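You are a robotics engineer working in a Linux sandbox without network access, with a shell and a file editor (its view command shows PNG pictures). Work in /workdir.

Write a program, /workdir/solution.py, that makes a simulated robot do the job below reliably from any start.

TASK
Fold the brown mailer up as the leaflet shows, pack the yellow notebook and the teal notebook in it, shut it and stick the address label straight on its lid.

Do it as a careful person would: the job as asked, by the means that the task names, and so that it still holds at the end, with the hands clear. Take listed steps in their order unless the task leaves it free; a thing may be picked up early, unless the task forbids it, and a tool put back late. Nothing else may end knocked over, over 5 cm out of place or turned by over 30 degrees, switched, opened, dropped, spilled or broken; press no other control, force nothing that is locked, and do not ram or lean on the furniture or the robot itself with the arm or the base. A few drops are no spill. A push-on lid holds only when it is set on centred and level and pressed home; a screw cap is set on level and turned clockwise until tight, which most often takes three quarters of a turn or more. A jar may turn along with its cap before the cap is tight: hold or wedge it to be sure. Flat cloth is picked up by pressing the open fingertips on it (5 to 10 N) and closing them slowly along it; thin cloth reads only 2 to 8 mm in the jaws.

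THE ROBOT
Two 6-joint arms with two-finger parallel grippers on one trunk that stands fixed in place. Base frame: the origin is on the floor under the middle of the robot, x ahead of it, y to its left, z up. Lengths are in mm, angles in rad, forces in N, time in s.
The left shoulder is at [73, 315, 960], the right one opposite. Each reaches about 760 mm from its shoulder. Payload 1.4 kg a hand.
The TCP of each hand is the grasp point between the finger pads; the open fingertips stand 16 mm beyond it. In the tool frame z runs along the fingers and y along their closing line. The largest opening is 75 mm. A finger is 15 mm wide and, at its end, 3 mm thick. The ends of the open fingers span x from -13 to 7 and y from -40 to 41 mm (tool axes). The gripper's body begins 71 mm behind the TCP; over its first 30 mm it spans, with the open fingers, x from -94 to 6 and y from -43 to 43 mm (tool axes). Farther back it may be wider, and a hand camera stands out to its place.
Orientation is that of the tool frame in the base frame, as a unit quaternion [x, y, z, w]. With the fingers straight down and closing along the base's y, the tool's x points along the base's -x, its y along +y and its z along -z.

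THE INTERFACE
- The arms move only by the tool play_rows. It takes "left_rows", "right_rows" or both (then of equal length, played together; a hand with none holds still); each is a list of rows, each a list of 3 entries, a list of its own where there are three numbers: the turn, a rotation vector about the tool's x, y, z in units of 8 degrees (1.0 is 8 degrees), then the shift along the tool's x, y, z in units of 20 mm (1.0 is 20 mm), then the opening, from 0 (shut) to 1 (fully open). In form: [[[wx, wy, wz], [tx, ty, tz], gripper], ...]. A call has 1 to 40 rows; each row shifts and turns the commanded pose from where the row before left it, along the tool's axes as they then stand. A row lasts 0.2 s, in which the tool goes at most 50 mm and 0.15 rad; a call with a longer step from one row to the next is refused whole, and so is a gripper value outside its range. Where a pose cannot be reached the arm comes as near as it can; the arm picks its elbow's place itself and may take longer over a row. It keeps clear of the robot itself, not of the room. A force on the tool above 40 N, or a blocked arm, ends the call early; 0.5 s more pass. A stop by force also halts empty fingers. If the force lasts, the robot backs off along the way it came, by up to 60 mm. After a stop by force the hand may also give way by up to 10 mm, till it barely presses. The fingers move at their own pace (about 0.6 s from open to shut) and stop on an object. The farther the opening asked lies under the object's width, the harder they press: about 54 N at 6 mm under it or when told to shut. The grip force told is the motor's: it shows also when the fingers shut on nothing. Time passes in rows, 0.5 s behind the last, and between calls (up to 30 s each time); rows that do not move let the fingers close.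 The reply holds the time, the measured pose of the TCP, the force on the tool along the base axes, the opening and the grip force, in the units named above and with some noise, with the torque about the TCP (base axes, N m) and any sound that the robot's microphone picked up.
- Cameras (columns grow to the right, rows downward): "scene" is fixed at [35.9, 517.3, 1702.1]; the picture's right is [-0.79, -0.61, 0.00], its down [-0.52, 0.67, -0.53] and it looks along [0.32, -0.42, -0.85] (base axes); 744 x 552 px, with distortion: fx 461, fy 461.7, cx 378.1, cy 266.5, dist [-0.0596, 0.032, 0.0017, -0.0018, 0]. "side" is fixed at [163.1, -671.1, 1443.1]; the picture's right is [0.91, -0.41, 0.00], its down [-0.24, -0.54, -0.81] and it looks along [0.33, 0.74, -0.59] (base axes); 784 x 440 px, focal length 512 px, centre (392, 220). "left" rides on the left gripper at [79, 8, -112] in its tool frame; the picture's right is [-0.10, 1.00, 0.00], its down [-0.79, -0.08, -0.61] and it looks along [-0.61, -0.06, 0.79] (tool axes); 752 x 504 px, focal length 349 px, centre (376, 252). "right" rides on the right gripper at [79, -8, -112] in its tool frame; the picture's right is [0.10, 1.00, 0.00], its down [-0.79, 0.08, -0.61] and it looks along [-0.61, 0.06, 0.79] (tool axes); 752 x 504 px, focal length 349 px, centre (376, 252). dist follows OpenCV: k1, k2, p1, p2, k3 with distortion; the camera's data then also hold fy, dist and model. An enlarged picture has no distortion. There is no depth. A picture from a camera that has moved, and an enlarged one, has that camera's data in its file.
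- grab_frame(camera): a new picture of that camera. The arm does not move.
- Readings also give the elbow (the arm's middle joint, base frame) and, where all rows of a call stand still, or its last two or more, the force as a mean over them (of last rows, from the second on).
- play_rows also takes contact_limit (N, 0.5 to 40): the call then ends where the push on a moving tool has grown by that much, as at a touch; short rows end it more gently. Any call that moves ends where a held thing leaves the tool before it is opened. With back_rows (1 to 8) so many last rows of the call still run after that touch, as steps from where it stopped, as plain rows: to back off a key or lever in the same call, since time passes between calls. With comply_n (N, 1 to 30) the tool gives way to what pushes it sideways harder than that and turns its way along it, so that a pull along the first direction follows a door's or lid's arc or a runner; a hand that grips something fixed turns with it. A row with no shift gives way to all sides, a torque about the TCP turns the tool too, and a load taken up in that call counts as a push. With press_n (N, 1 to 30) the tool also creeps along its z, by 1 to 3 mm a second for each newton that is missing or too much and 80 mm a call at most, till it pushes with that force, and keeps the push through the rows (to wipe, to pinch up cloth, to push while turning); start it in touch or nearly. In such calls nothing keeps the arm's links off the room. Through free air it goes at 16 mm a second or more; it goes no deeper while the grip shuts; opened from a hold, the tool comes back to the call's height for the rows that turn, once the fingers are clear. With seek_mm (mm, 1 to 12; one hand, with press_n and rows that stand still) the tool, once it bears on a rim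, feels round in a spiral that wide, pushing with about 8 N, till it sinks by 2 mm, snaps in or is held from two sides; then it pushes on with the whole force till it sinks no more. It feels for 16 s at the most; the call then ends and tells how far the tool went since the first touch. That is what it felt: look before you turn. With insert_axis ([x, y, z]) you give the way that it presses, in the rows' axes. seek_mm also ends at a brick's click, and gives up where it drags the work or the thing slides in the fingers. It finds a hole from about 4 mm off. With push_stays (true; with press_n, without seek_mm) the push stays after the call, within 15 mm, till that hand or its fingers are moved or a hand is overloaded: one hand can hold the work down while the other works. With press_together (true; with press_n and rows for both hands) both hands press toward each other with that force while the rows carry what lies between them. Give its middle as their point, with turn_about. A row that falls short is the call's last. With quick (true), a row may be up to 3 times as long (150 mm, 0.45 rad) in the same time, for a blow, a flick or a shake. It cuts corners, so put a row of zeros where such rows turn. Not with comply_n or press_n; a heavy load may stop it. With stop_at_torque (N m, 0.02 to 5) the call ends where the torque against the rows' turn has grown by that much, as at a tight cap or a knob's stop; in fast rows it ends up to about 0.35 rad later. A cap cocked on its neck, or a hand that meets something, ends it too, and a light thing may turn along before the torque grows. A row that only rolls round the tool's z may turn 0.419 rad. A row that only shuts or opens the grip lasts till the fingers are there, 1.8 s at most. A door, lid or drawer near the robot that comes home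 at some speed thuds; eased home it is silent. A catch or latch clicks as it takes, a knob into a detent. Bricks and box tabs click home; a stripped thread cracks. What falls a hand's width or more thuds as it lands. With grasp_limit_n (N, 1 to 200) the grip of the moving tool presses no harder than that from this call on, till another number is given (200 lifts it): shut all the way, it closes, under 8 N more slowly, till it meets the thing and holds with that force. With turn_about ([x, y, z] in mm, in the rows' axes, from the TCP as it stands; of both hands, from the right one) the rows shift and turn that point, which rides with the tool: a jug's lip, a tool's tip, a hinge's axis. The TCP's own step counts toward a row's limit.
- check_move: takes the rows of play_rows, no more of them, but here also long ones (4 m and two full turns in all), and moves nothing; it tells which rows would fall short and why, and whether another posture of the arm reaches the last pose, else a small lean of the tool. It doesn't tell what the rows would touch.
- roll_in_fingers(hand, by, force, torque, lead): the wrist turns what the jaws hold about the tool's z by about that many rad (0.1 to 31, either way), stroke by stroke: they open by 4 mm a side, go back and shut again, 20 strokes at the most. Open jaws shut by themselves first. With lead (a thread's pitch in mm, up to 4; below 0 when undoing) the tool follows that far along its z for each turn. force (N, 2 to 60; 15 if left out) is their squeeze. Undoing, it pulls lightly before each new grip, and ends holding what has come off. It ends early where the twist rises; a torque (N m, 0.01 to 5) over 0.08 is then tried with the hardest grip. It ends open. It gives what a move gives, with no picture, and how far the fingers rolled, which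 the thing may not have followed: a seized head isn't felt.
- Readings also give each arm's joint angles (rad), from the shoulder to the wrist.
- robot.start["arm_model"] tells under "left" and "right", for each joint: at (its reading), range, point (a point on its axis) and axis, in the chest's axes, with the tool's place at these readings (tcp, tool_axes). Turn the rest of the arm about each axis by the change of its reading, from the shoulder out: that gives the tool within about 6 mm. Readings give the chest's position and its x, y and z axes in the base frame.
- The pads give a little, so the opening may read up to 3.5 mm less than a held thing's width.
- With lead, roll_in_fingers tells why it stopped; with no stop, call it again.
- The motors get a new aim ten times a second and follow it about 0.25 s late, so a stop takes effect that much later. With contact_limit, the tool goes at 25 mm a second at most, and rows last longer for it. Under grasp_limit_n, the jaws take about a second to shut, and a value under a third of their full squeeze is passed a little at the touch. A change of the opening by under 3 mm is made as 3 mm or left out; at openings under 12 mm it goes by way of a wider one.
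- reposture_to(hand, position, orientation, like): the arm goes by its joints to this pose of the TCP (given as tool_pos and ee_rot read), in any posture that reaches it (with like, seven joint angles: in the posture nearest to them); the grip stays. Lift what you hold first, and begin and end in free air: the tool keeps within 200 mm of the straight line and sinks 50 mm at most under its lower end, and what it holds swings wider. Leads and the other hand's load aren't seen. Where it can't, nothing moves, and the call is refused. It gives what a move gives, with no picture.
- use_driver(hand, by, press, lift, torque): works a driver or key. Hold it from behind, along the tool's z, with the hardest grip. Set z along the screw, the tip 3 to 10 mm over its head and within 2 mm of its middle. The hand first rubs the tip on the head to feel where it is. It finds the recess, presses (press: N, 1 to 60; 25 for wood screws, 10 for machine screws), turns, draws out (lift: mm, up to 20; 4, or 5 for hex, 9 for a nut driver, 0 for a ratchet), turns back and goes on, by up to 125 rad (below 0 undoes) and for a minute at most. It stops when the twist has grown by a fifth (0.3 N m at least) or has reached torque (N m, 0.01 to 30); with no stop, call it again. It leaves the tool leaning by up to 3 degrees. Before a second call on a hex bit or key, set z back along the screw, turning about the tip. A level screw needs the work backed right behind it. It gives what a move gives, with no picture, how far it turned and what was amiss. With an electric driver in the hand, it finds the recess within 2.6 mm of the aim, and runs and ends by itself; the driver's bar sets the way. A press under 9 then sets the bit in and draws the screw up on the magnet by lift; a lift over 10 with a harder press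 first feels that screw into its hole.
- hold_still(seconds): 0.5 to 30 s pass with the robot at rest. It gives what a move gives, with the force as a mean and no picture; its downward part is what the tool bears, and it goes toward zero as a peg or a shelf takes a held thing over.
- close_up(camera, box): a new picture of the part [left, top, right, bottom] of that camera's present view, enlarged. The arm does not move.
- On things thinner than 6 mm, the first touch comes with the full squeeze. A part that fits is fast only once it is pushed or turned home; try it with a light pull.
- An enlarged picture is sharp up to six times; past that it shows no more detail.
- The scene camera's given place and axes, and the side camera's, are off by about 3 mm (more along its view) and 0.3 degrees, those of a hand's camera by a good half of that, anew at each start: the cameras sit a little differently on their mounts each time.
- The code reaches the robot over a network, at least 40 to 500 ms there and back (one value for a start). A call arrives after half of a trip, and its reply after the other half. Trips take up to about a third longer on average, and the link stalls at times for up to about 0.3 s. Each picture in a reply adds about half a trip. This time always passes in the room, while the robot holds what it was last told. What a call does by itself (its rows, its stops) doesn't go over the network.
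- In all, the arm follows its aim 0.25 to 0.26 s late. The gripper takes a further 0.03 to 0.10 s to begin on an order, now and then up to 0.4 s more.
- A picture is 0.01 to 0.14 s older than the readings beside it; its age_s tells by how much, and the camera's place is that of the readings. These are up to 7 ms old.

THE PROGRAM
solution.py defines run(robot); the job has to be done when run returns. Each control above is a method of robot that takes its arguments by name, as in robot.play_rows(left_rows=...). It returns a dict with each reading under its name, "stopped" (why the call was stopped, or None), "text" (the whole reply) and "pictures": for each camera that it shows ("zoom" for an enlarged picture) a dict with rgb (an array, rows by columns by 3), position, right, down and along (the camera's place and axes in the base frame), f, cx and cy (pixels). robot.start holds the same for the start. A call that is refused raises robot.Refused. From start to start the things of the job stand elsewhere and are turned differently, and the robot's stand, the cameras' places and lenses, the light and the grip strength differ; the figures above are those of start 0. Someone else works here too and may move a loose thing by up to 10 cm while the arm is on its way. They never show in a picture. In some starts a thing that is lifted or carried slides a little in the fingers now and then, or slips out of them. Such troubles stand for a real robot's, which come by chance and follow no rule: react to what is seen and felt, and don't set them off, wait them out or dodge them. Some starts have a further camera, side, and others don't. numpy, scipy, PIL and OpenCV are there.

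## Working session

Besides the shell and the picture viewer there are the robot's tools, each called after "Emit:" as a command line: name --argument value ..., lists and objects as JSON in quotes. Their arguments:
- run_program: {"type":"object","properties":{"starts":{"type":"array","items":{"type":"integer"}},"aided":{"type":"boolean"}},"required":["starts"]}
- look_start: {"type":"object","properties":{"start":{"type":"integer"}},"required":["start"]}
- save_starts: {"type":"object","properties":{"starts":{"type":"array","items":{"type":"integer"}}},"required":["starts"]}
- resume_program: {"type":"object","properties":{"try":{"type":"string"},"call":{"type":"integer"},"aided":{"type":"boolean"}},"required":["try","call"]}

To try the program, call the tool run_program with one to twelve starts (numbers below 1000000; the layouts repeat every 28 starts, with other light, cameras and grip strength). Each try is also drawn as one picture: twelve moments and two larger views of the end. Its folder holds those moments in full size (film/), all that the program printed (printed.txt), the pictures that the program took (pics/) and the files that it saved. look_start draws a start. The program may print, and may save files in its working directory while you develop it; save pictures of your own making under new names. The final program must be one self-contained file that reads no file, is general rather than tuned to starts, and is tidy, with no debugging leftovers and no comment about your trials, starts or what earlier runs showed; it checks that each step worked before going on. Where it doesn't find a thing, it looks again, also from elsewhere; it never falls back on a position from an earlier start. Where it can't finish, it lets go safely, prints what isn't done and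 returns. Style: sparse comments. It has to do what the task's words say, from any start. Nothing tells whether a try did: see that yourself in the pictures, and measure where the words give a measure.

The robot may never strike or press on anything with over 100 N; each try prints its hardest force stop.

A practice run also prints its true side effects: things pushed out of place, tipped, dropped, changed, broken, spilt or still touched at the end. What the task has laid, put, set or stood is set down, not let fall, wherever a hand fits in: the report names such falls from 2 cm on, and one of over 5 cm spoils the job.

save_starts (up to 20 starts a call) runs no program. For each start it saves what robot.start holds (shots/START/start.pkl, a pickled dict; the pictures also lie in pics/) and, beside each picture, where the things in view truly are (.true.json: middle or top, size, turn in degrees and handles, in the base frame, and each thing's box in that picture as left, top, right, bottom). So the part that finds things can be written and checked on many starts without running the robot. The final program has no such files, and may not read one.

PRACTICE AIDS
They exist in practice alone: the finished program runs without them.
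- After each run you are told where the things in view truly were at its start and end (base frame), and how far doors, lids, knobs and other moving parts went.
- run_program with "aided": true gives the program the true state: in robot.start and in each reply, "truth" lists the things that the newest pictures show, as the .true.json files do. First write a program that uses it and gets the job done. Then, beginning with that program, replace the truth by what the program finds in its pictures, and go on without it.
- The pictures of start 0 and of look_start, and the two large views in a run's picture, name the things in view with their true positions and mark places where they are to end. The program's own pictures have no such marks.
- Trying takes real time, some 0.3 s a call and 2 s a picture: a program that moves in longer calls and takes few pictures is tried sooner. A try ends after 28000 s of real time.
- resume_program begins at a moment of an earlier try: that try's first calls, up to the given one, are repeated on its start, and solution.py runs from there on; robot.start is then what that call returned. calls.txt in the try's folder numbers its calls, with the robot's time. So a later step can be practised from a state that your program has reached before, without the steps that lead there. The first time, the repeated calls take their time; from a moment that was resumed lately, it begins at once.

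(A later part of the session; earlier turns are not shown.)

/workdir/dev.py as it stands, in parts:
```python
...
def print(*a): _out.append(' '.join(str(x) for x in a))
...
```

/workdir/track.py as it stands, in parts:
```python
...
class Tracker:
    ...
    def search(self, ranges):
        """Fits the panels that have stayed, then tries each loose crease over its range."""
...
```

Emit:
run_program --starts '[19,0,1,12,13,21,26,18]' --aided true

```text
start 19: the simulator could not run this start; take another

start 0: the program ran to its end; ended at 823 s after 372 calls; force stops 0; side effects: none; picture: runs/063_start0/film.png
truly, at the start (base frame, mm): brown mailer middle [456.0, 115.0, 761.0], turned -112.0 degrees; yellow notebook middle [471.0, 447.0, 815.0], turned 0.0 degrees; brown mailer inside top [459.0, 114.0, 763.0], turned -112.0 degrees; teal notebook middle [454.0, 394.0, 815.0], turned 0.0 degrees; address label middle [429.0, -273.0, 835.0], turned -84.0 degrees; brown mailer right front ear middle [331.0, 34.0, 761.0], turned to -0.0 degrees (shut 90.0, open 0.0); brown mailer right inner wall middle [389.0, -49.0, 761.0], turned to 0.0 degrees (shut 90.0, open 0.0); brown mailer right wall top middle [399.0, -24.0, 761.0], turned to 0.0 degrees (shut 90.0, open 0.0); brown mailer right outer wall middle [409.0, 2.0, 761.0], turned to 0.0 degrees (shut 90.0, open 0.0); brown mailer front wall middle [376.0, 148.0, 761.0], turned to 0.0 degrees (shut 90.0, open 0.0); brown mailer right back ear middle [489.0, -30.0, 761.0], turned to 0.0 degrees (shut 90.0, open 0.0); sample holder middle [463.0, 421.0, 776.0], turned -107.0 degrees; brown mailer back wall middle [536.0, 83.0, 761.0], turned to -0.0 degrees (shut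 90.0, open 0.0); label feeder middle [469.0, -269.0, 797.0], turned -84.0 degrees; brown mailer right lid wing middle [578.0, -47.0, 761.0], turned to 0.0 degrees (shut 90.0, open 0.0); brown mailer left front ear middle [423.0, 261.0, 761.0], turned to -0.0 degrees (shut 90.0, open 0.0)
truly, at the end (base frame, mm): brown mailer middle [456.0, 115.0, 761.0], turned -112.0 degrees; yellow notebook middle [471.0, 447.0, 815.0], turned 0.0 degrees; brown mailer inside top [459.0, 114.0, 763.0], turned -112.0 degrees; teal notebook middle [454.0, 394.0, 815.0], turned 0.0 degrees; address label middle [429.0, -273.0, 835.0], turned -84.0 degrees; label feeder middle [469.0, -269.0, 797.0], turned -84.0 degrees; sample holder middle [463.0, 421.0, 776.0], turned -107.0 degrees; brown mailer left front ear middle [423.0, 261.0, 761.0], turned to -0.0 degrees (shut 90.0, open 0.0); brown mailer front wall middle [376.0, 148.0, 761.0], turned to 0.0 degrees (shut 90.0, open 0.0); brown mailer left inner wall middle [522.0, 279.0, 761.0], turned to 0.0 degrees (shut 90.0, open 0.0); brown mailer left wall top middle [512.0, 254.0, 761.0], turned to 0.0 degrees (shut 90.0, open 0.0); brown mailer left outer wall middle [502.0, 229.0, 761.0], turned to 0.0 degrees (shut 90.0, open 0.0); brown mailer right inner wall middle [389.0, -49.0, 761.0], turned to 0.0 degrees (shut 90.0, open 0.0); brown mailer right front ear middle [331.0, 34.0, 761.0], turned to -0.0 degrees (shut 90.0, open 0.0); brown mailer left back ear middle [581.0, 196.0, 761.0], turned to 0.0 degrees (shut 90.0, open 0.0); brown mailer right wall top middle [399.0, -24.0, 761.0], turned to 0.0 degrees (shut 90.0, open 0.0)
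truly, parts that move: brown mailer right front ear turns from 90 (shut) to 0 (open) degrees: -0 at the start, -0 to -0 on the way, -0 at the end; brown mailer right inner wall turns from 90 (shut) to 0 (open) degrees: 0 at the start, 0 to 0 on the way, 0 at the end; brown mailer right wall top turns from 90 (shut) to 0 (open) degrees: 0 at the start, 0 to 0 on the way, 0 at the end; brown mailer right outer wall turns from 90 (shut) to 0 (open) degrees: 0 at the start, 0 to 0 on the way, 0 at the end; brown mailer front wall turns from 90 (shut) to 0 (open) degrees: 0 at the start, 0 to 0 on the way, 0 at the end; brown mailer right back ear turns from 90 (shut) to 0 (open) degrees: 0 at the start, 0 to 0 on the way, 0 at the end; brown mailer back wall turns from 90 (shut) to 0 (open) degrees: -0 at the start, -0 to -0 on the way, -0 at the end; brown mailer right lid wing turns from 90 (shut) to 0 (open) degrees: 0 at the start, 0 to 0 on the way, 0 at the end

start 1: the program ran to its end; ended at 1710 s after 641 calls; force stops 1, the hardest at 40 N; side effects: none; picture: runs/063_start1/film.png
truly, at the start (base frame, mm): brown mailer middle [531.0, -132.0, 761.0], turned 33.0 degrees; yellow notebook middle [559.0, 272.0, 815.0], turned 180.0 degrees; brown mailer inside top [528.0, -129.0, 763.0], turned 33.0 degrees; teal notebook middle [555.0, 216.0, 815.0], turned 180.0 degrees; address label middle [431.0, -350.0, 835.0], turned -124.0 degrees; brown mailer left back ear middle [381.0, -128.0, 761.0], turned to 0.0 degrees (shut 90.0, open 0.0); brown mailer tuck flap middle [392.0, 79.0, 761.0], turned to -0.0 degrees (shut 90.0, open 0.0); brown mailer left lid wing middle [348.0, -44.0, 761.0], turned to 0.0 degrees (shut 90.0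, open 0.0); brown mailer left inner wall middle [383.0, -229.0, 761.0], turned to 0.0 degrees (shut 90.0, open 0.0); brown mailer left wall top middle [405.0, -214.0, 761.0], turned to 0.0 degrees (shut 90.0, open 0.0); brown mailer left outer wall middle [428.0, -199.0, 761.0], turned to 0.0 degrees (shut 90.0, open 0.0); brown mailer lid middle [437.0, 11.0, 761.0], turned to -0.0 degrees (shut 90.0, open 0.0); brown mailer back wall middle [483.0, -60.0, 761.0], turned to -0.0 degrees (shut 90.0, open 0.0); brown mailer left front ear middle [475.0, -271.0, 761.0], turned to -0.0 degrees (shut 90.0, open 0.0); brown mailer right lid wing middle [523.0, 70.0, 761.0], turned to 0.0 degrees (shut 90.0, open 0.0); label feeder middle [464.0, -372.0, 797.0], turned -124.0 degrees
truly, at the end (base frame, mm): brown mailer middle [405.0, -8.0, 761.0], turned -92.0 degrees; yellow notebook middle [414.0, -3.0, 774.0], turned -2.0 degrees; brown mailer inside top [409.0, -8.0, 763.0], turned -92.0 degrees; teal notebook middle [413.0, -8.0, 767.0], turned -2.0 degrees; address label middle [418.0, -10.0, 810.0], turned -93.0 degrees; label feeder middle [464.0, -372.0, 797.0], turned -124.0 degrees; brown mailer right wall top middle [402.0, -103.0, 810.0], turned to 80.4 degrees (shut 90.0, open 0.0); brown mailer right front ear middle [367.0, -102.0, 785.0], turned to 89.5 degrees (shut 90.0, open 0.0); brown mailer right outer wall middle [402.0, -107.0, 786.0], turned to 89.5 degrees (shut 90.0, open 0.0); brown mailer left wall top middle [408.0, 87.0, 810.0], turned to 80.6 degrees (shut 90.0, open 0.0); brown mailer right inner wall middle [402.0, -99.0, 787.0], turned to 98.7 degrees (shut 90.0, open 0.0); brown mailer right lid wing middle [401.0, -94.0, 791.0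], turned to 92.1 degrees (shut 90.0, open 0.0); brown mailer left front ear middle [373.0, 88.0, 785.0], turned to 89.5 degrees (shut 90.0, open 0.0); sample holder middle [557.0, 246.0, 776.0], turned -94.0 degrees; brown mailer left outer wall middle [409.0, 90.0, 786.0], turned to 89.5 degrees (shut 90.0, open 0.0); brown mailer right back ear middle [437.0, -104.0, 784.0], turned to 89.6 degrees (shut 90.0, open 0.0)
truly, parts that move: brown mailer left back ear turns from 90 (shut) to 0 (open) degrees: 0 at the start, -25.7 to 149.2 on the way, 89.6 at the end; brown mailer tuck flap turns from 90 (shut) to 0 (open) degrees: -0 at the start, -0.1 to 172 on the way, 103.7 at the end; brown mailer left lid wing turns from 90 (shut) to 0 (open) degrees: 0 at the start, -1.9 to 151.1 on the way, 90.1 at the end; brown mailer left inner wall turns from 90 (shut) to 0 (open) degrees: 0 at the start, 0 to 110.4 on the way, 98.5 at the end; brown mailer left wall top turns from 90 (shut) to 0 (open) degrees: 0 at the start, 0 to 98.2 on the way, 80.6 at the end; brown mailer left outer wall turns from 90 (shut) to 0 (open) degrees: 0 at the start, 0 to 90.5 on the way, 89.5 at the end; brown mailer lid turns from 90 (shut) to 0 (open) degrees: -0 at the start, -4.1 to 91.3 on the way, 89.6 at the end; brown mailer back wall turns from 90 (shut) to 0 (open) degrees: -0 at the start, -0 to 145.3 on the way, 91.6 at the end

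start 12: the program ran to its end; ended at 312 s after 144 calls; force stops 1, the hardest at 40 N; side effects: none; picture: runs/063_start12/film.png
truly, at the start (base frame, mm): brown mailer middle [425.0, -58.0, 761.0], turned -9.0 degrees; yellow notebook middle [470.0, 321.0, 815.0], turned 0.0 degrees; brown mailer inside top [426.0, -54.0, 763.0], turned -9.0 degrees; teal notebook middle [471.0, 265.0, 815.0], turned 0.0 degrees; address label middle [393.0, -377.0, 835.0], turned -82.0 degrees; brown mailer left front ear middle [292.0, -124.0, 761.0], turned to -0.0 degrees (shut 90.0, open 0.0); brown mailer left outer wall middle [304.0, -40.0, 761.0], turned to 0.0 degrees (shut 90.0, open 0.0); brown mailer left wall top middle [277.0, -35.0, 761.0], turned to 0.0 degrees (shut 90.0, open 0.0); brown mailer front wall middle [412.0, -143.0, 761.0], turned to 0.0 degrees (shut 90.0, open 0.0); brown mailer left inner wall middle [251.0, -31.0, 761.0], turned to 0.0 degrees (shut 90.0, open 0.0); brown mailer left back ear middle [317.0, 45.0, 761.0], turned to 0.0 degrees (shut 90.0, open 0.0); brown mailer left lid wing middle [348.0, 130.0, 761.0], turned to 0.0 degrees (shut 90.0, open 0.0); brown mailer back wall middle [438.0, 28.0, 761.0], turned to -0.0 degrees (shut 90.0, open 0.0); brown mailer right front ear middle [533.0, -161.0, 761.0], turned to -0.0 degrees (shut 90.0, open 0.0); brown mailer right outer wall middle [546.0, -76.0, 761.0], turned to 0.0 degrees (shut 90.0, open 0.0); brown mailer lid middle [451.0, 112.0, 761.0], turned to -0.0 degrees (shut 90.0, open 0.0)
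truly, at the end (base frame, mm): brown mailer middle [425.0, -58.0, 761.0], turned -9.0 degrees; yellow notebook middle [470.0, 321.0, 815.0], turned 0.0 degrees; brown mailer inside top [426.0, -54.0, 763.0], turned -9.0 degrees; teal notebook middle [471.0, 265.0, 815.0], turned 0.0 degrees; address label middle [393.0, -377.0, 835.0], turned -82.0 degrees; label feeder middle [433.0, -371.0, 797.0], turned -82.0 degrees; sample holder middle [470.0, 293.0, 776.0], turned -89.0 degrees; brown mailer left lid wing middle [348.0, 130.0, 761.0], turned to 0.0 degrees (shut 90.0, open 0.0); brown mailer tuck flap middle [463.0, 192.0, 761.0], turned to -0.0 degrees (shut 90.0, open 0.0); brown mailer left front ear middle [292.0, -124.0, 761.0], turned to -0.0 degrees (shut 90.0, open 0.0); brown mailer front wall middle [412.0, -143.0, 761.0], turned to 0.0 degrees (shut 90.0, open 0.0); brown mailer lid middle [451.0, 112.0, 761.0], turned to -0.0 degrees (shut 90.0, open 0.0); brown mailer right front ear middle [533.0, -161.0, 761.0], turned to -0.0 degrees (shut 90.0, open 0.0); brown mailer left back ear middle [317.0, 45.0, 761.0], turned to 0.0 degrees (shut 90.0, open 0.0); brown mailer left outer wall middle [304.0, -40.0, 761.0], turned to 0.0 degrees (shut 90.0, open 0.0); brown mailer left wall top middle [277.0, -35.0, 761.0], turned to 0.0 degrees (shut 90.0, open 0.0)
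truly, parts that move: brown mailer left front ear turns from 90 (shut) to 0 (open) degrees: -0 at the start, -0 to -0 on the way, -0 at the end; brown mailer left outer wall turns from 90 (shut) to 0 (open) degrees: 0 at the start, 0 to 0 on the way, 0 at the end; brown mailer left wall top turns from 90 (shut) to 0 (open) degrees: 0 at the start, 0 to 0 on the way, 0 at the end; brown mailer front wall turns from 90 (shut) to 0 (open) degrees: 0 at the start, 0 to 0 on the way, 0 at the end; brown mailer left inner wall turns from 90 (shut) to 0 (open) degrees: 0 at the start, 0 to 0 on the way, 0 at the end; brown mailer left back ear turns from 90 (shut) to 0 (open) degrees: 0 at the start, 0 to 0 on the way, 0 at the end; brown mailer left lid wing turns from 90 (shut) to 0 (open) degrees: 0 at the start, 0 to 0 on the way, 0 at the end; brown mailer back wall turns from 90 (shut) to 0 (open) degrees: -0 at the start, -0 to -0 on the way, -0 at the end

start 13: the program ran to its end; ended at 1331 s after 550 calls; force stops 0; side effects: sampler left dust is still touched; sampler left inner is still touched; picture: runs/063_start13/film.png
truly, at the start (base frame, mm): brown mailer middle [544.0, -162.0, 761.0], turned 109.0 degrees; yellow notebook middle [426.0, 253.0, 815.0], turned 180.0 degrees; brown mailer inside top [540.0, -163.0, 763.0], turned 109.0 degrees; teal notebook middle [421.0, 197.0, 815.0], turned 180.0 degrees; address label middle [545.0, -441.0, 835.0], turned -120.0 degrees; brown mailer right lid wing middle [345.0, -121.0, 761.0], turned to 0.0 degrees (shut 90.0, open 0.0); brown mailer right back ear middle [422.0, -75.0, 761.0], turned to 0.0 degrees (shut 90.0, open 0.0); sample holder middle [423.0, 225.0,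 776.0], turned -95.0 degrees; brown mailer right inner wall middle [485.0, 5.0, 761.0], turned to 0.0 degrees (shut 90.0, open 0.0); brown mailer right wall top middle [494.0, -20.0, 761.0], turned to 0.0 degrees (shut 90.0, open 0.0); brown mailer right outer wall middle [503.0, -46.0, 761.0], turned to 0.0 degrees (shut 90.0, open 0.0); brown mailer left lid wing middle [414.0, -318.0, 761.0], turned to 0.0 degrees (shut 90.0, open 0.0); brown mailer tuck flap middle [305.0, -246.0, 761.0], turned to -0.0 degrees (shut 90.0, open 0.0); brown mailer lid middle [382.0, -219.0, 761.0], turned to 0.0 degrees (shut 90.0, open 0.0); brown mailer back wall middle [462.0, -190.0, 761.0], turned to 0.0 degrees (shut 90.0, open 0.0); brown mailer right front ear middle [583.0, -18.0, 761.0], turned to -0.0 degrees (shut 90.0, open 0.0)
truly, at the end (base frame, mm): brown mailer middle [333.0, -371.0, 806.0], turned 19.0 degrees; yellow notebook middle [426.0, 253.0, 815.0], turned 180.0 degrees; brown mailer inside top [332.0, -367.0, 808.0], turned 19.0 degrees; teal notebook middle [421.0, 197.0, 815.0], turned 180.0 degrees; address label middle [545.0, -441.0, 835.0], turned -120.0 degrees; brown mailer back wall middle [305.0, -289.0, 808.0], turned to 6.3 degrees (shut 90.0, open 0.0); brown mailer lid middle [281.0, -208.0, 819.0], turned to 2.1 degrees (shut 90.0, open 0.0); brown mailer right back ear middle [417.0, -251.0, 775.0], turned to -0.2 degrees (shut 90.0, open 0.0); brown mailer right lid wing middle [375.0, -173.0, 791.0], turned to 1.3 degrees (shut 90.0, open 0.0); brown mailer right outer wall middle [445.0, -332.0, 774.0], turned to 4.2 degrees (shut 90.0, open 0.0); brown mailer tuck flap middle [258.0, -131.0, 831.0], turned to 1.2 degrees (shut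 90.0, open 0.0); brown mailer right wall top middle [470.0, -323.0, 769.0], turned to 2.2 degrees (shut 90.0, open 0.0); brown mailer left lid wing middle [185.0, -239.0, 849.0], turned to 0.5 degrees (shut 90.0, open 0.0); brown mailer left back ear middle [195.0, -328.0, 842.0], turned to 0.8 degrees (shut 90.0, open 0.0); brown mailer right inner wall middle [495.0, -314.0, 765.0], turned to 2.0 degrees (shut 90.0, open 0.0); brown mailer left outer wall middle [222.0, -409.0, 841.0], turned to 3.0 degrees (shut 90.0, open 0.0)
truly, parts that move: brown mailer right lid wing turns from 90 (shut) to 0 (open) degrees: 0 at the start, 0 to 1.3 on the way, 1.3 at the end; brown mailer right back ear turns from 90 (shut) to 0 (open) degrees: 0 at the start, -0.2 to 0 on the way, -0.2 at the end; brown mailer right inner wall turns from 90 (shut) to 0 (open) degrees: 0 at the start, 0 to 2 on the way, 2 at the end; brown mailer right wall top turns from 90 (shut) to 0 (open) degrees: 0 at the start, 0 to 2.2 on the way, 2.2 at the end; brown mailer right outer wall turns from 90 (shut) to 0 (open) degrees: 0 at the start, 0 to 4.9 on the way, 4.2 at the end; brown mailer left lid wing turns from 90 (shut) to 0 (open) degrees: 0 at the start, 0 to 0.5 on the way, 0.5 at the end; brown mailer tuck flap turns from 90 (shut) to 0 (open) degrees: -0 at the start, -1.8 to 3.3 on the way, 1.2 at the end; brown mailer lid turns from 90 (shut) to 0 (open) degrees: 0 at the start, 0 to 15.9 on the way, 2.1 at the end

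start 21: the program ran to its end; ended at 160 s after 64 calls; force stops 0; side effects: none; picture: runs/063_start21/film.png
truly, at the start (base frame, mm): brown mailer middle [340.0, -13.0, 761.0], turned -104.0 degrees; yellow notebook middle [358.0, 367.0, 815.0], turned 180.0 degrees; brown mailer inside top [344.0, -14.0, 763.0], turned -104.0 degrees; teal notebook middle [385.0, 318.0, 815.0], turned 180.0 degrees; address label middle [489.0, -255.0, 835.0], turned -76.0 degrees; brown mailer left front ear middle [287.0, 127.0, 762.0], turned to -0.0 degrees (shut 90.0, open 0.0); brown mailer left wall top middle [377.0, 132.0, 761.0], turned to 0.0 degrees (shut 90.0, open 0.0); brown mailer left inner wall middle [383.0, 159.0, 761.0], turned to 0.0 degrees (shut 90.0, open 0.0); brown mailer left outer wall middle [370.0, 106.0, 762.0], turned to -0.0 degrees (shut 90.0, open 0.0); brown mailer front wall middle [256.0, 8.0, 762.0], turned to 0.0 degrees (shut 90.0, open 0.0); brown mailer right front ear middle [227.0, -110.0, 761.0], turned to 0.0 degrees (shut 90.0, open 0.0); brown mailer right outer wall middle [310.0, -131.0, 761.0], turned to 0.0 degrees (shut 90.0, open 0.0); brown mailer right wall top middle [303.0, -158.0, 761.0], turned to 0.0 degrees (shut 90.0, open 0.0); brown mailer left back ear middle [453.0, 85.0, 761.0], turned to 0.0 degrees (shut 90.0, open 0.0); sample holder middle [371.0, 343.0, 776.0], turned -61.0 degrees; brown mailer right inner wall middle [296.0, -184.0, 761.0], turned to 0.0 degrees (shut 90.0, open 0.0)
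truly, at the end (base frame, mm): brown mailer middle [340.0, -13.0, 761.0], turned -104.0 degrees; yellow notebook middle [358.0, 367.0, 815.0], turned 180.0 degrees; brown mailer inside top [344.0, -14.0, 763.0], turned -104.0 degrees; teal notebook middle [385.0, 318.0, 815.0], turned 180.0 degrees; address label middle [489.0, -255.0, 835.0], turned -76.0 degrees; sample holder middle [371.0, 343.0, 776.0], turned -61.0 degrees; brown mailer right inner wall middle [296.0, -184.0, 761.0], turned to 0.0 degrees (shut 90.0, open 0.0); brown mailer right wall top middle [303.0, -158.0, 761.0], turned to 0.0 degrees (shut 90.0, open 0.0); brown mailer left inner wall middle [383.0, 159.0, 761.0], turned to 0.0 degrees (shut 90.0, open 0.0); brown mailer right outer wall middle [310.0, -131.0, 761.0], turned to 0.0 degrees (shut 90.0, open 0.0); brown mailer right back ear middle [392.0, -152.0, 761.0], turned to 0.0 degrees (shut 90.0, open 0.0); label feeder middle [529.0, -245.0, 797.0], turned -76.0 degrees; brown mailer left wall top middle [377.0, 132.0, 761.0], turned to 0.0 degrees (shut 90.0, open 0.0); brown mailer right front ear middle [227.0, -110.0, 761.0], turned to 0.0 degrees (shut 90.0, open 0.0); brown mailer left front ear middle [287.0, 127.0, 762.0], turned to -0.0 degrees (shut 90.0, open 0.0); brown mailer right lid wing middle [483.0, -157.0, 761.0], turned to 0.0 degrees (shut 90.0, open 0.0)
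truly, parts that move: brown mailer left front ear turns from 90 (shut) to 0 (open) degrees: -0 at the start, -0 to -0 on the way, -0 at the end; brown mailer left wall top turns from 90 (shut) to 0 (open) degrees: 0 at the start, 0 to 0 on the way, 0 at the end; brown mailer left inner wall turns from 90 (shut) to 0 (open) degrees: 0 at the start, 0 to 0 on the way, 0 at the end; brown mailer left outer wall turns from 90 (shut) to 0 (open) degrees: -0 at the start, -0 to -0 on the way, -0 at the end; brown mailer front wall turns from 90 (shut) to 0 (open) degrees: 0 at the start, 0 to 0 on the way, 0 at the end; brown mailer right front ear turns from 90 (shut) to 0 (open) degrees: 0 at the start, 0 to 0 on the way, 0 at the end; brown mailer right outer wall turns from 90 (shut) to 0 (open) degrees: 0 at the start, 0 to 0 on the way, 0 at the end; brown mailer right wall top turns from 90 (shut) to 0 (open) degrees: 0 at the start, 0 to 0 on the way, 0 at the end

start 26: the simulator could not run this start; take another

start 18: the simulator could not run this start; take another
```

```bash
cd /workdir; ls runs | tail -9; for n in 0 12 21; do echo "#### $n"; cut -c1-210 runs/063_start$n/notes.txt | head -48; done; ls runs/063_start19 runs/063_start26 2>&1 | head -20
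```

```text
062_start19
063_start0
063_start1
063_start12
063_start13
063_start18
063_start19
063_start21
063_start26
#### 0
== find the things 0 #0 t=0 real=0 cpu=1
blank 1.4139391 [456.6 111. ]
cal scene 0.46 162
cal scene 0.82 292
cal left [194, 233, 161, 193, 227, 205, 247, 193, 181]
cal side 0.93 323
cal right [265, 199, 217, 259, 200, 207, 203, 174, 204]
cal [456.2 116.1] -112.00690719760699 [0.22, 0.4, 0.27, 0.21, 0.41, 0.34, 0.69, 0.5, 0.31, 0.48, 0.21, 0.24, 0.19, 0.65, 0.28, 0.58, 0.31, 0.37, 0.32, 0.28, 0.53]
G [0.2 0.9] 0.08
found notebook holder #57 [464.2 416.4 761.5] -16.9 [0.47, 0.25] teal [ 3.8 -4.4  0. ] yellow [ 2.9 -4.1  0. ]
found notebook holder #59 [465.2 416.1 761.5] -16.9 [0.46, 0.25, 0.71] teal [ 4.8 -4.4  0. ] yellow [ 4.  -4.1  0. ]
found label #61 [824.2  51.6 761.5] 17.7 [0.0, 0.0] err [394.4 323.7   0. ] 101.6
found label #62 [824.2  51.6 761.5] 17.7 [0.0, 0.0, 0.0] err [394.4 323.7   0. ] 101.6
found label #65 [824.2  51.6 761.5] 17.7 [0.0, 0.0, 0.0, 0.0] err [394.4 323.7   0. ] 101.6
found label #68 [827.2  49.3 761.5] 20.0 [0.0, 0.0, 0.0, 0.0, 0.26] err [397.5 321.4   0. ] 103.9
found label #69 [830.6  75.  761.5] 94.9 [0.0, 0.0, 0.0, 0.0, 0.41, 0.41] err [400.8 347.2   0. ] 178.8
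found label #70 [830.6  75.  761.5] 94.9 [0.0, 0.0, 0.0, 0.0, 0.41, 0.41, 0.41] err [400.8 347.2   0. ] 178.8
found label #71 [830.6  75.  761.5] 94.9 [0.0, 0.0, 0.0, 0.0, 0.41, 0.41, 0.41, 0.41] err [400.8 347.2   0. ] 178.8
Trying again to find the things: the label is not in sight.
== find the things 1 #74 t=158 real=735 cpu=79
blank 1.8584905 [457.2 115.1]
cal scene 0.47 167
cal scene 0.94 331
cal left [208, 208, 246, 235, 235, 171, 223, 175, 209]
cal side 0.87 307
cal right [196, 165, 200, 198, 208, 211, 209, 187, 199]
cal [456.1 116.1] -111.99180091909078 [0.21, 0.33, 0.38, 0.3, 0.27, 0.44, 0.22, 0.39, 0.29, 0.63, 0.45, 0.36, 0.21, 0.53, 0.43, 0.34, 0.71, 0.33, 0.2, 0.29, 0.25]
G [0.1 0.9] 0.1
found notebook holder #127 [463.4 423.9 761.5] -18.0 [0.53, 0.28] teal [0.3 2.6 0. ] yellow [0.6 2.9 0. ]
found notebook holder #129 [459.4 417.8 761.5] -16.9 [0.38, 0.05, 0.37] teal [-1.1 -4.4  0. ] yellow [-1.9 -4.1  0. ]
found notebook holder #132 [459.4 417.8 761.5] -16.9 [0.38, 0.05, 0.37, 0.0] teal [-1.1 -4.4  0. ] yellow [-1.9 -4.1  0. ]
found notebook holder #135 [460.2 417.4 761.5] -16.9 [0.38, 0.05, 0.38, 0.0, 0.03] teal [-0.3 -4.6  0. ] yellow [-1.1 -4.2  0. ]
found notebook holder #137 [459.2 417.7 761.5] -16.9 [0.38, 0.04, 0.38, 0.0, 0.04, 0.67] teal [-1.3 -4.6  0. ] yellow [-2.1 -4.2  0. ]
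found notebook holder #139 [461.1 417.1 761.5] -16.9 [0.39, 0.05, 0.36, 0.0, 0.03, 0.66, 0.36] teal [ 0.7 -4.6  0. ] yellow [-0.1 -4.2  0. ]
found label #141 [817.4  50.6 761.5] 7.4 [0.39, 0.39] err [387.5 322.7   0. ] 91.3
found label #142 [817.4  50.6 761.5] 7.4 [0.39, 0.39, 0.39] err [387.5 322.7   0. ] 91.3
found label #145 [819.5  52.6 761.5] 15.4 [0.38, 0.37, 0.38, 0.12] err [389.7 324.7   0. ] 99.3
found label #148 [819.5  48.5 761.5] 13.1 [0.38, 0.38, 0.39, 0.13, 0.23] err [389.7 320.6   0. ] 97.0
found label #149 [831.3  40.5 761.5] 14.3 [0.28, 0.28, 0.28, 0.29, 0.39, 0.39] err [401.5 312.6   0. ] 98.2
found label #150 [830.   48.6 761.5] 13.1 [0.27, 0.27, 0.27, 0.23, 0.4, 0.4, 0.4] err [400.2 320.7   0. ] 97.0
found label #151 [830.3  48.9 761.5] 14.3 [0.26, 0.26, 0.27, 0.24, 0.4, 0.4, 0.4, 0.4] err [400.5 321.    0. ] 98.2
Trying again to find the things: the label is not in sight.
== find the things 2 #154 t=341 real=903 cpu=111
blank 1.8487662 [455.9 114.6]
cal scene 0.47 167
cal scene 0.7 261
cal left [232, 194, 173, 235, 166, 195, 171, 224, 183]
cal side 0.83 294
#### 12
== find the things 0 #0 t=0 real=0 cpu=1
blank 1.8717781 [422.9 -50.9]
cal scene 1.0 346
cal left [197, 198, 199, 253, 163, 242, 211, 240, 170]
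cal side 0.74 270
cal side 1.0 346
cal right [217, 171, 199, 245, 261, 166, 148, 187, 182]
cal [423.1 -55.8] -8.560304761212986 [0.21, 0.26, 0.41, 0.48, 0.4, 0.57, 0.33, 0.24, 0.35, 0.34, 0.43, 0.17, 0.5, 0.35, 0.48, 0.18, 0.31, 0.57, 0.21, 0.47, 0.3]
G [-2.3  2.2] 0.22
found notebook holder #57 [467.  291.  761.5] 1.1 [0.38, 0.76] teal [ 0.1 -4.4  0. ] yellow [ 0.2 -4.4  0. ]
found label #60 [748.7  10.9 761.5] -169.1 [0.4, 0.4] err [356.7 385.8   0. ] -87.4
found label #61 [748.2   7.7 761.5] -168.0 [0.38, 0.38, 0.38] err [356.2 382.6   0. ] -86.2
found label #63 [748.7  10.9 761.5] -169.1 [0.4, 0.4, 0.4, 0.27] err [356.7 385.8   0. ] -87.4
found label #65 [748.2   7.7 761.5] -168.0 [0.38, 0.38, 0.38, 0.28, 0.31] err [356.2 382.6   0. ] -86.2
found label #67 [748.2   7.7 761.5] -168.0 [0.38, 0.38, 0.38, 0.28, 0.31, 0.43] err [356.2 382.6   0. ] -86.2
found label #68 [751.2   9.2 761.5] -171.4 [0.4, 0.4, 0.4, 0.3, 0.32, 0.42, 0.42] err [359.2 384.1   0. ] -89.7
found label #69 [751.1  10.2 761.5] -173.7 [0.39, 0.39, 0.39, 0.29, 0.32, 0.43, 0.43, 0.43] err [359.1 385.1   0. ] -92.0
Trying again to find the things: the label is not in sight.
== find the things 1 #72 t=150 real=728 cpu=79
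blank 2.1162312 [423.8 -55.5]
cal scene 1.0 346
cal left [220, 209, 208, 168, 205, 174, 182, 219, 171]
cal side 0.77 276
cal side 1.0 346
cal right [215, 215, 208, 219, 240, 160, 187, 245, 201]
cal [423.1 -56.1] -8.530737473811408 [0.19, 0.16, 0.46, 0.42, 0.61, 0.56, 0.36, 0.31, 0.44, 0.37, 0.46, 0.19, 0.27, 0.6, 0.21, 0.67, 0.33, 0.35, 0.35, 0.36, 0.4]
  [120] stopped in r .. 17 (left hand): the arm was blocked (forearm on something outside); the commanded pose is now the measured one
resync left [-1.7  4.1 -1.5]
G [-2.3  1.9] 0.25
  [127] stopped in r .. stopped in row 14 (left hand): the arm was blocked; the commanded pose is now the measured one
resync left [-0.2  0.9  1.2]
found notebook holder #132 [470.  292.  761.5] 2.3 [0.22, 0.16] teal [ 3.7 -3.2  0. ] yellow [ 2.7 -3.2  0. ]
  [133] stopped in r .. stopped in row 7 (left hand): the arm was blocked; the commanded pose is now the measured one
resync left [-3.3 -0.5  0.4]
found notebook holder #136 [469.  292.  761.5] 2.3 [0.22, 0.16, 0.48] teal [ 2.7 -3.2  0. ] yellow [ 1.7 -3.2  0. ]
found notebook holder #138 [469.  292.  761.5] 2.3 [0.22, 0.16, 0.48, 0.0] teal [ 2.7 -3.2  0. ] yellow [ 1.7 -3.2  0. ]
  [139] stopped in r .. ol passed its limit at 40 N (the readings are from after the stop); the commanded pose is now the measured one
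  [140] stopped in r ..  4 (left hand): the arm was blocked (forearm on something outside); the commanded pose is now the measured one
  [141] stopped in r ..  4 (left hand): the arm was blocked (forearm on something outside); the commanded pose is now the measured one
  [142] stopped in r ..  9 (left hand): the arm was blocked (forearm on something outside); the commanded pose is now the measured one
resync left [-34.3 -27.4 -19.2]
e 1389, in find
    fresh.append(self.eyes.scan(hand, views) if attempt in (3, 4) else self.eyes.regard(hand, T, marks, fresh, normal))
                 ~~~~~~~~~~~~~~^^^^^^^^^^^^^
  File "solution.py", line 1171, in scan
    return self.peek([hand], P.mean(0), lambda view: 6 * view.share(P), views, (340, 480))
           ~~~~~~~~~^^^^^^^^^^^^^^^^^^^^^^^^^^^^^^^^^^^^^^^^^^^^^^^^^^^^^^^^^^^^^^^^^^^^^^
  File "solution.py", line 1154, in peek
#### 21
== find the things 0 #0 t=0 real=0 cpu=1
blank 2.0634017 [339.8  -6.9]
cal scene 1.0 346
cal side 0.73 215
cal left [193, 203, 196, 177, 211, 188, 174, 186, 181]
cal side 1.0 304
cal right [184, 193, 196, 180, 217, 203, 178, 201, 277]
cal [340.4 -13.7] -104.24560993335398 [0.28, 0.28, 0.45, 0.47, 0.47, 0.27, 0.34, 0.67, 0.32, 0.32, 0.29, 0.42, 0.26, 0.44, 0.34, 0.48, 0.37, 0.46, 0.83, 0.36, 0.26]
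G [ 0.6 -1.1] -0.09
found notebook holder #57 [378.5 340.3 761.5] 30.0 [0.14, 0.27] teal [ 5.1 -3.9  0. ] yellow [ 3.9 -3.8  0. ]
found notebook holder #59 [375.  338.3 761.5] 30.0 [0.11, 0.27, 0.19] teal [ 1.1 -3.9  0. ] yellow [-0.1 -3.8  0. ]
found notebook holder #61 [375.  338.3 761.5] 30.0 [0.11, 0.27, 0.19, 0.0] teal [ 1.1 -3.9  0. ] yellow [-0.1 -3.8  0. ]
found notebook holder #63 [375.  338.3 761.5] 30.0 [0.11, 0.27, 0.19, 0.0, 0.31] teal [ 1.1 -3.9  0. ] yellow [-0.1 -3.8  0. ]
) else self.eyes.regard(hand, T, marks, fresh, normal))
                                                                       ~~~~~~~~~~~~~~~~^^^^^^^^^^^^^^^^^^^^^^^^^^^^^^^
  File "solution.py", line 1166, in regard
    return self.peek([hand], P.mean(0), worth, views, distances)
           ~~~~~~~~~^^^^^^^^^^^^^^^^^^^^^^^^^^^^^^^^^^^^^^^^^^^^
  File "solution.py", line 1154, in peek
    rig.travel(hand, T, 0, rest=3)
    ~~~~~~~~~~^^^^^^^^^^^^^^^^^^^^
  File "solution.py", line 668, in travel
    self.drive({hand: plan}, 4 if arm.unsure else max(rest - 1, 0))
    ~~~~~~~~~~^^^^^^^^^^^^^^^^^^^^^^^^^^^^^^^^^^^^^^^^^^^^^^^^^^^^^
  File "solution.py", line 453, in drive
    self.send(aims, **options)
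    ~~~~~~~~~^^^^^^^^^^^^^^^^^
  File "solution.py", line 411, in send
    self.take(self.robot.play_rows(**rows, **options))
              ~~~~~~~~~~~~~~~~~~~~^^^^^^^^^^^^^^^^^^^
  File "solution.py", line 2267, in g
    r=f(**k); s.n+=1
           ~~~~~~~~~~~~^^
Refused: row 1 steps farther than a row can; nothing moved

runs/063_start19:
pics
printed.txt
solution.py

runs/063_start26:
pics
printed.txt
solution.py
```

```bash
cd /workdir && for n in 19 26 18; do echo "## $n"; ls -la runs/063_start$n; head -c 600 runs/063_start$n/printed.txt; ls runs/063_start$n/pics | wc -l; done; ls -la --time-style=full-iso runs/063_start{0,1,12,13,21}/notes.txt; free -m; nproc; cat /sys/fs/cgroup/memory.max /sys/fs/cgroup/memory.peak /sys/fs/cgroup/memory.events 2>/dev/null; df -h /workdir | tail -1
```

```text
## 19
total 140
drwxr-xr-x  4 agent agent   4096 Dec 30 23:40 .
drwxr-xr-x 73 agent agent   4096 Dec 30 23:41 ..
drwxr-xr-x  2 agent agent   4096 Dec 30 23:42 .link
drwxr-xr-x  2 agent agent   4096 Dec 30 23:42 pics
-rw-r--r--  1 agent agent      0 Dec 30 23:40 printed.txt
-rw-r--r--  1 agent agent 124382 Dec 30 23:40 solution.py
70
## 26
total 140
drwxr-xr-x  4 agent agent   4096 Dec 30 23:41 .
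drwxr-xr-x 73 agent agent   4096 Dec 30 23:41 ..
drwxr-xr-x  2 agent agent   4096 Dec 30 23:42 .link
drwxr-xr-x  2 agent agent   4096 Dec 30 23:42 pics
-rw-r--r--  1 agent agent      0 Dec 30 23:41 printed.txt
-rw-r--r--  1 agent agent 124382 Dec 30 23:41 solution.py
62
## 18
total 140
drwxr-xr-x  4 agent agent   4096 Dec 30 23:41 .
drwxr-xr-x 73 agent agent   4096 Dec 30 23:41 ..
drwxr-xr-x  2 agent agent   4096 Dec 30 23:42 .link
drwxr-xr-x  2 agent agent   4096 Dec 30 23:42 pics
-rw-r--r--  1 agent agent      0 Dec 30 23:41 printed.txt
-rw-r--r--  1 agent agent 124382 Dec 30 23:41 solution.py
68
-rw-r--r-- 1 agent agent  7900 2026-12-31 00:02:54.049542448 +0000 runs/063_start0/notes.txt
-rw-r--r-- 1 agent agent 24197 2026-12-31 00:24:26.465560895 +0000 runs/063_start1/notes.txt
-rw-r--r-- 1 agent agent  4304 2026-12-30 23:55:16.884118838 +0000 runs/063_start12/notes.txt
-rw-r--r-- 1 agent agent 15479 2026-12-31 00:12:16.619974959 +0000 runs/063_start13/notes.txt
-rw-r--r-- 1 agent agent  2095 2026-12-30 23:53:19.773658434 +0000 runs/063_start21/notes.txt
               total        used        free      shared  buff/cache   available
Mem:            3984         269        3806          13          65        3715
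Swap:              0           0           0
2
/dev/vda        252G  2.6G   79G   4% /
```

```bash
cd /workdir && cat > n.sh <<'E'
# n.sh run start [width]
python3 - /workdir/runs/0$1_start$2/notes.txt ${3:-190} <<'P'
import sys,re
last=None
for l in open(sys.argv[1]):
    l=re.sub(r' t=\d+','',l.rstrip()); m=re.search(r'B=\([^)]*\)',l)
    if m:
        if m[0]==last: l=l.replace(m[0],'')
        last=m[0]
    print(re.sub(r' +',' ',l).replace('[ ','[')[:int(sys.argv[2])])
P
E
bash n.sh 63 1 170 | head -150
```

```text
== find the things 0 #0 real=0 cpu=1
blank 2.5556762 [528. -134.]
cal scene 1.0 321
cal side 0.96 309
cal left [204, 215, 246, 218, 213, 223, 210, 237, 238]
cal right [237, 178, 232, 244, 166, 208, 200, 174, 195]
cal [526.5 -131.6] 33.27561947400258 [0.23, 0.16, 0.33, 0.22, 0.58, 0.59, 0.44, 0.4, 0.42, 0.52, 0.37, 0.32, 0.29, 0.4, 0.31, 1.48, 0.48, 0.26, 0.2, 0.34]
G [-4.1 0.4] -0.0
found notebook holder #55 [556.4 243.8 761.5] -4.9 [0.45, 0.32] teal [3.2 -0.2 0. ] yellow [3.9 -0.3 0. ]
found notebook holder #57 [557.1 244.8 761.5] -4.9 [0.46, 0.27, 0.14] teal [3.7 0.8 0. ] yellow [4.5 0.7 0. ]
found notebook holder #60 [557.1 244.8 761.5] -4.9 [0.46, 0.27, 0.14, 0.0] teal [3.7 0.8 0. ] yellow [4.5 0.7 0. ]
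 [62] stopped in r .. stopped in row 11 (left hand): the arm was blocked; the commanded pose is now the measured one
 [63] stopped in r .. 9 (left hand): the arm was blocked (forearm on something outside); the commanded pose is now the measured one
resync left [-1.8 2.5 -4.1]
found notebook holder #66 [557.1 244.8 761.5] -4.9 [0.46, 0.27, 0.14, 0.0, -0.05] teal [3.7 0.8 0. ] yellow [4.5 0.7 0. ]
found notebook holder #68 [556. 243.9 761.5] -4.9 [0.45, 0.31, 0.1, 0.0, -0.05, 0.6] teal [2.7 -0.2 0. ] yellow [3.5 -0.3 0. ]
found notebook holder #70 [555.1 244.9 761.5] -4.9 [0.46, 0.27, 0.14, 0.0, -0.05, 0.62, 0.47] teal [1.7 0.8 0. ] yellow [2.5 0.6 0. ]
found label #75 [428.4 -349.8 761.5] -121.4 [0.83, 0.87] err [1.5 -0.2 0. ] 2.6
look q=0.90 n=532 lesc err: #79 B=(526.5,-131.7,33.2)
rim 298.5 depth 734.3537183507931 759.3537183507931
== lift the front wall 0 #80 real=757 cpu=77
settle [526.7 -130.8 33.3] 6024 -> [415 -75 10] 15 20
glance 62/62
dragged #85 B=(460.9,-107.8,27.8) |r e=[-3.8 -1. -2. ] F=[-2.5 4. -10.2] w=75
look q=0.95 n=527 risc err: #89 
settle [460.8 -107.9 28. ] 57 -> [415 -75 10] 12 22
 [91] stopped in r .. ol passed its limit at 40 N (the readings are from after the stop); the commanded pose is now the measured one
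Trying again to lift the front wall: stopped in row 5 (right hand): the force on the tool passed its limit at 40 N (the readings are from after the stop); the commanded p
resync right [-0.4 2. -0.6]
look q=0.95 n=557 risc err: #99 B=(460.9,-107.9,27.7)
== lift the front wall 1 #99 real=802 cpu=81
settle [460.7 -108.6 28. ] 55 -> [415 -75 10] 12 20
dragged #102 B=(421.3,-79.6,20.1) |r e=[-4.3 -2.1 -0.9] F=[-1.5 4.5 -11.4] w=75
look q=0.93 n=589 risc err: #106 B=(421.2,-79.7,20.1)
settle [421.2 -79.8 20.4] 17 -> None 7 22
fit left [50. 28.] -60.4
fit right [50. 28.] 20.0
pried 8.3 #110 B=(421.9,-82.2,20.5) front=39 |r e=[0.2 0.1 -4.3] F=[0.7 2.4 -17.8] w=58
look q=0.89 n=494 lesc err: x+1.0 #115 B=(421.0,-77.8,20.0) front=14
== fold the back wall 0 #116 real=850 cpu=84
settle [422. -77.8 20.1] 18 -> None 8 9
fit right [13.2 -32.9 96.3 51. 4.7] 12.8
glance 100/103
pried #125 B=(421.3,-78.6,19.8) lid=6 back=5 |l e=[2.7 -5.9 1.7] F=[0.1 -6.4 -0.3] w=75
pried #129 B=(421.3,-78.8,20.0) tuck=3 lid=15 back=24 |l e=[-0.6 -5.2 -0.6] F=[0.5 -3.1 -2.2] w=75
look q=0.94 n=359 lesc err: #134 B=(421.1,-78.8,19.8) tuck=1 lid=-0 back=7
under #136 |l e=[1.8 1.6 1. ] F=[-0.1 -0.4 -0.6] w=0 |r e=[-4.4 -2.1 -6.6] F=[-0.5 1.1 -21. ] w=0
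sweep 27 lag 0 rho 202/200 R 1.3 #137 lid=9 back=20
sweep 47 lag 0 rho 196/196 R 1.3 #138 tuck=3 lid=14 back=36
sweep 67 lag 0 rho 190/188 R 1.3 #139 back=56
sweep 87 lag -0 rho 171/169 R 1.4 #140 tuck=2 lid=12 back=78
sweep 105 lag -1 rho 137/136 R 1.3 #141 lid=10 back=99
sweep 142 lag 5 rho 31/36 R 6.0 #143 B=(421.0,-78.7,19.9) bearL=-2 lid=1 back=135 bearR=-2
sweep 149 lag 10 rho 31/36 R 6.3 #144 bearL=-6 back=138 bearR=-6
sweep 151 lag 12 rho 32/36 R 7.1 #145 bearL=-10 back=139 bearR=-10
sweep 152 lag 9 rho 32/36 R 7.9 #146 bearL=-12 back=141 bearR=-12
sweep 154 lag 12 rho 33/36 R 8.6 #147 bearL=-16 back=142 bearR=-16
sweep 154 lag 11 rho 33/36 R 9.5 #148 bearL=-19 bearR=-19
sweep 155 lag 11 rho 33/36 R 10.2 #149 B=(421.0,-79.0,19.9) bearL=-22 back=145 bearR=-22
over #150 bearL=-26 bearR=-26 |l e=[-0. 7.4 -0.5] F=[0.2 -8.5 -13.2] w=0 |r e=[-5.1 -2. -6.8] F=[-0.5 1.1 -21. ] w=0
look q=0.90 n=423 risc err: #157 bearL=-12 back=86
== fold the front wall 0 #158 real=994 cpu=88
settle [420.9 -79.4 20. ] 17 -> None 7 7
fit left [62.3 14. 182.3 33.4 -7.8] 20.0
glance 104/111 front+2.0
touch #165 B=(421.1,-79.2,19.9) |r e=[-2.4 2. 2.2] F=[0.1 4. -1. ] w=0 |l e=[-4.9 5.3 -5.9] F=[0. -4.5 -25.2] w=0
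sweep 29 lag -5 rho 42/44 R 5.0 #166 B=(421.0,-76.2,21.7) front=32
sweep 50 lag 10 rho 40/41 R 4.5 #167 B=(421.1,-75.6,22.1) front=38
sweep 56 lag 0 rho 39/41 R 5.4 #168 B=(421.3,-73.2,23.0) front=51
sweep 72 lag -3 rho 38/39 R 5.4 #169 front=65
sweep 92 lag 3 rho 40/37 R 5.1 #170 front=75
sweep 105 lag 10 rho 37/37 R 5.3 #171 front=79
sweep 111 lag 5 rho 38/36 R 6.1 #172 B=(421.3,-73.0,23.0) front=92
sweep 121 lag 1 rho 40/36 R 6.4 #173 front=108
sweep 136 lag -2 rho 43/36 R 6.5 #174 front=130
sweep 154 lag 11 rho 43/36 R 6.4 #175 fearL=-5 front=138 fearR=-5
sweep 155 lag 11 rho 44/36 R 7.1 #176 fearL=-7 fearR=-7
sweep 155 lag 10 rho 44/36 R 7.9 #177 B=(421.3,-72.8,23.2) fearL=-9 front=139 fearR=-9
sweep 155 lag 10 rho 44/36 R 8.6 #178 fearL=-10 fearR=-10
over #179 B=(421.3,-72.9,23.2) fearL=-12 front=140 fearR=-12 |r e=[0.8 3. 6.7] F=[0.5 3.7 -10.3] w=0 |l e=[-4.8 5.5 -5.6] F=[-0.2 -4.6 -24.6] w=0
look q=0.84 n=628 risi err: x-1.1 #186 B=(421.2,-73.4,23.2) fearL=-1 front=83 bearR=-12 fearR=-1
== fold a side wall 0 #187 real=1070 cpu=91
settle [420.1 -73.5 23.5] 21343 -> [400 0 270] 16 2
fit left [12.7 -22.1 -9. 18.9] 20.0
fit right [-55. -1.3 -24.1 22. ] -7.0
glance 95/98
gripped #192 B=(419.9,-70.4,23.7) back=82 front=101 |l e=[3. 2.3 -0.6] F=[-0.3 0.2 0.2] w=3
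look q=0.82 n=693 lesc err: #198 B=(399.6,-0.6,-90.1) lid=-1 back=77 front=83
settle [399. -1.3 -89.9] 4 -> None -6 3
fit right [147.8 30.6 204.1 0.1] 20.0
fit right [130. 22. 208. 0.3] 20.0
fit left [-46.3 -20.5 41.9 23.5 334.9] 20.0
ear #205 B=(399.7,-0.6,-90.0) back=75 bearR=143 |r e=[2.5 4.9 2.2] F=[-2.4 1.3 -3.1] w=0
ear #209 front=80 bearR=84 fearR=145 |r e=[2.2 -3.2 -1.4] F=[-0.2 -1.1 0.6] w=0
look q=0.71 n=447 risi err: front-2.0 fearR-86.0 bearR-23.2 OVERRIDE #213 B=(399.6,-0.6,-90.1) fearR=85
fit right [106.6 12.6 222.7] 20.0
straight #215 B=(403.1,-0.3,-88.3) front=92 |r e=[0.2 9.1 0.8] F=[0.3 1.2 2.4] w=0
fit right [105.4 23.1 199.9] 20.0
straight #218 B=(403.2,-0.2,-88.2) lid=9 back=92 front=84 |r e=[2.1 -1. -2.3] F=[0.3 -1.5 1. ] w=0
look q=0.69 n=522 risc err: x-2.0 y+1.9 tuck-5.1 wingR-4.4 #222 B=(403.2,-0.5,-88.1) lid=2 back=86
fit right [131.6 9.6 258.1] 20.0
straight #224 B=(406.9,0.4,-86.0) front=92 |r e=[-0.5 10.8 1.8] F=[-0.3 1.6 1. ] w=0
fit right [90.9 25.1 209.5] 20.0
straight #227 B=(406.8,0.4,-86.1) lid=11 back=92 front=84 |r e=[3.2 -0.1 -1.7] F=[0.7 -2.5 1.9] w=0
look q=0.66 n=687 risi err: y+2.0 wingL-4.4 #231 lid=2 back=86
fit right [139.6 12.9 260.2] 20.0
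straight #233 B=(410.1,1.4,-84.4) front=92 |r e=[2.3 8.4 0.2] F=[-0.1 1.7 1.7] w=0
look q=0.70 n=541 risi err: y+1.0 front-2.3 wingR-5.2 wingL-3.3 #237 B=(410.0,1.5,-84.4) front=84
fit right [111.4 12.3 264.2] 20.0
straight #239 B=(414.6,3.3,-81.7) back=85 front=92 |r e=[1.5 10.9 2.5] F=[-0. 1.4 1.4] w=0
look q=0.73 n=548 risi err: wingR-3.8 #243 front=84
pried #247 B=(414.5,3.1,-81.6) outerR=5 topR=7 innerR=6 |r e=[-0.4 -1.6 -0.6] F=[-6.9 0.5 -0.8] w=75
pried #251 outerR=27 topR=12 innerR=11 |r e=[-2.3 1.8 1.1] F=[-3.1 -0.5 -0.2] w=75
look q=0.68 n=673 risi err: front-2.3 fearR-2.6 wingL-2.2 #256 B=(414.8,2.8,-81.5) outerR=11 topR=1 innerR=1
under #258 B=(414.7,2.7,-81.6) |r e=[5.5 -0.7 -1.7] F=[-0.5 -0.3 1.2] w=0 |l e=[-4. -3.4 -4.7] F=[3.6 -0.2 -20. ] w=0
sweep 31 lag 2 rho 94/91 R 1.8 #259 outerR=24 topR=7 innerR=6
sweep 49 lag 2 rho 91/88 R 2.2 #260 outerR=37 topR=12 innerR=11
sweep 66 lag -4 rho 88/88 R 2.6 #261 bearR=85 outerR=64 topR=8 innerR=7
sweep 90 lag -2 rho 80/81 R 2.0 #262 back=84 bearR=89 outerR=87 topR=7 innerR=6 fearR=89
sweep 90 lag -1 rho 80/81 R 1.8 #263 
rolled #265 front=84 bearR=92 outerR=91 topR=87 innerR=13 fearR=92 |r e=[1.6 -4.2 -2. ] F=[-0.4 -0.2 -2.3] w=52
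wiped #266 back=86 front=86 bearR=90 topR=98 innerR=55 fearR=91 |r e=[0.1 2.7 2.2] F=[0.7 -1.4 0.4] w=28
tilt 0 0 #268 front=84 topR=72 innerR=100 fearR=90 |r e=[-3.7 1.3 1.6] F=[1.3 -1.2 1.2] w=14
tilt 0 -3 #269 innerR=109 |r e=[-0.6 2.2 2.3] F=[0.3 -1.1 3.9] w=9
tilt 6 0 #270 B=(414.9,2.8,-81.2) topR=74 innerR=106 |r e=[-1.7 2.4 1.7] F=[1.8 -3.3 5.8] w=9
 [271] heard: click .. heard: click, click
tilt 12 5 #271 B=(415.0,3.1,-81.2) topR=80 innerR=100 |r e=[-3.3 2.3 0.8] F=[1.6 -3. 2.1] w=12
ridge #276 back=88 front=88 outerR=90 innerR=99 |r e=[1. -5.1 -3.1] F=[0.6 -0.5 -12.9] w=0
look q=0.73 n=637 lesi err: tuck-3.4 #283 B=(415.2,2.2,-81.1)
== fold a side wall 0 #284 real=1396 cpu=111
settle [415.7 1.4 -81. ] 228 -> [400 -60 270] 10 13
fit left [17.7 -1.9 -18.3 12.6] 20.0
glance 56/69
gripped #288 B=(420.0,2.6,-81.2 z767 t5) front=92 |l e=[-0.6 3.9 5.9] F=[0.3 -0.9 -4.7] w=3
look q=0.81 n=551 lesc err: y-1.0 front-2.4 tuck-3.2 #295 B=(409.5,-55.6,-89.0)
settle [409.5 -56.6 -89.1] 22 -> [400 -60 270] 8 14
fit left [0.4 -7.1 -18.4 6.9] 20.0
gripped #298 B=(413.7,-57.6,-88.9 z764 t2) |l e=[0.8 2.5 1.5] F=[0.2 -0.6 -1.4] w=3
look q=0.78 n=556 lesc err: x-1.3 y-1.9 tuck+2.3 wingR-2.5 #304 B=(407.3,-58.3,-89.7)
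settle [406. -60.2 -89.7] 9 -> None -1 15
fit left [126.3 29.8 206.8 0.1] 13.7
fit left [130. 22. 208. 0.3] 20.0
fit right [-40.4 -25. 43.4 25.1 282.6] 15.4
ear #311 B=(407.3,-58.2,-89.7) bearL=149 back=89 |l e=[0.3 6.4 2.9] F=[1.7 1.4 -2. ] w=0
ear #315 B=(407.3,-58.0,-89.7) bearL=88 fearL=156 |l e=[-0.3 -3.6 -0.6] F=[0.9 -0.4 0. ] w=0
look q=0.74 n=403 lesc err: front-13.4 wingR-3.6 fearL-92.7 OVERRIDE #319 fearL=91
pried #323 innerL=8 topL=8 outerL=5 |l e=[2.1 -2. 1.6] F=[7. 0.6 -0.9] w=75
pried #327 innerL=12 topL=13 outerL=28 |l e=[4.4 -3. 2. ] F=[3.2 0.7 -1.4] w=75
look q=0.73 n=368 lesc err: front-3.2 tuck-5.5 wingR-3.4 wingL-1.9 #332 innerL=1 topL=1 outerL=11
under #334 |l e=[-4.9 0.7 -1.4] F=[0.6 0.1 0.3] w=0 |r e=[1.5 -8.4 -2.8] F=[-2.9 1.1 -22.3] w=0
```

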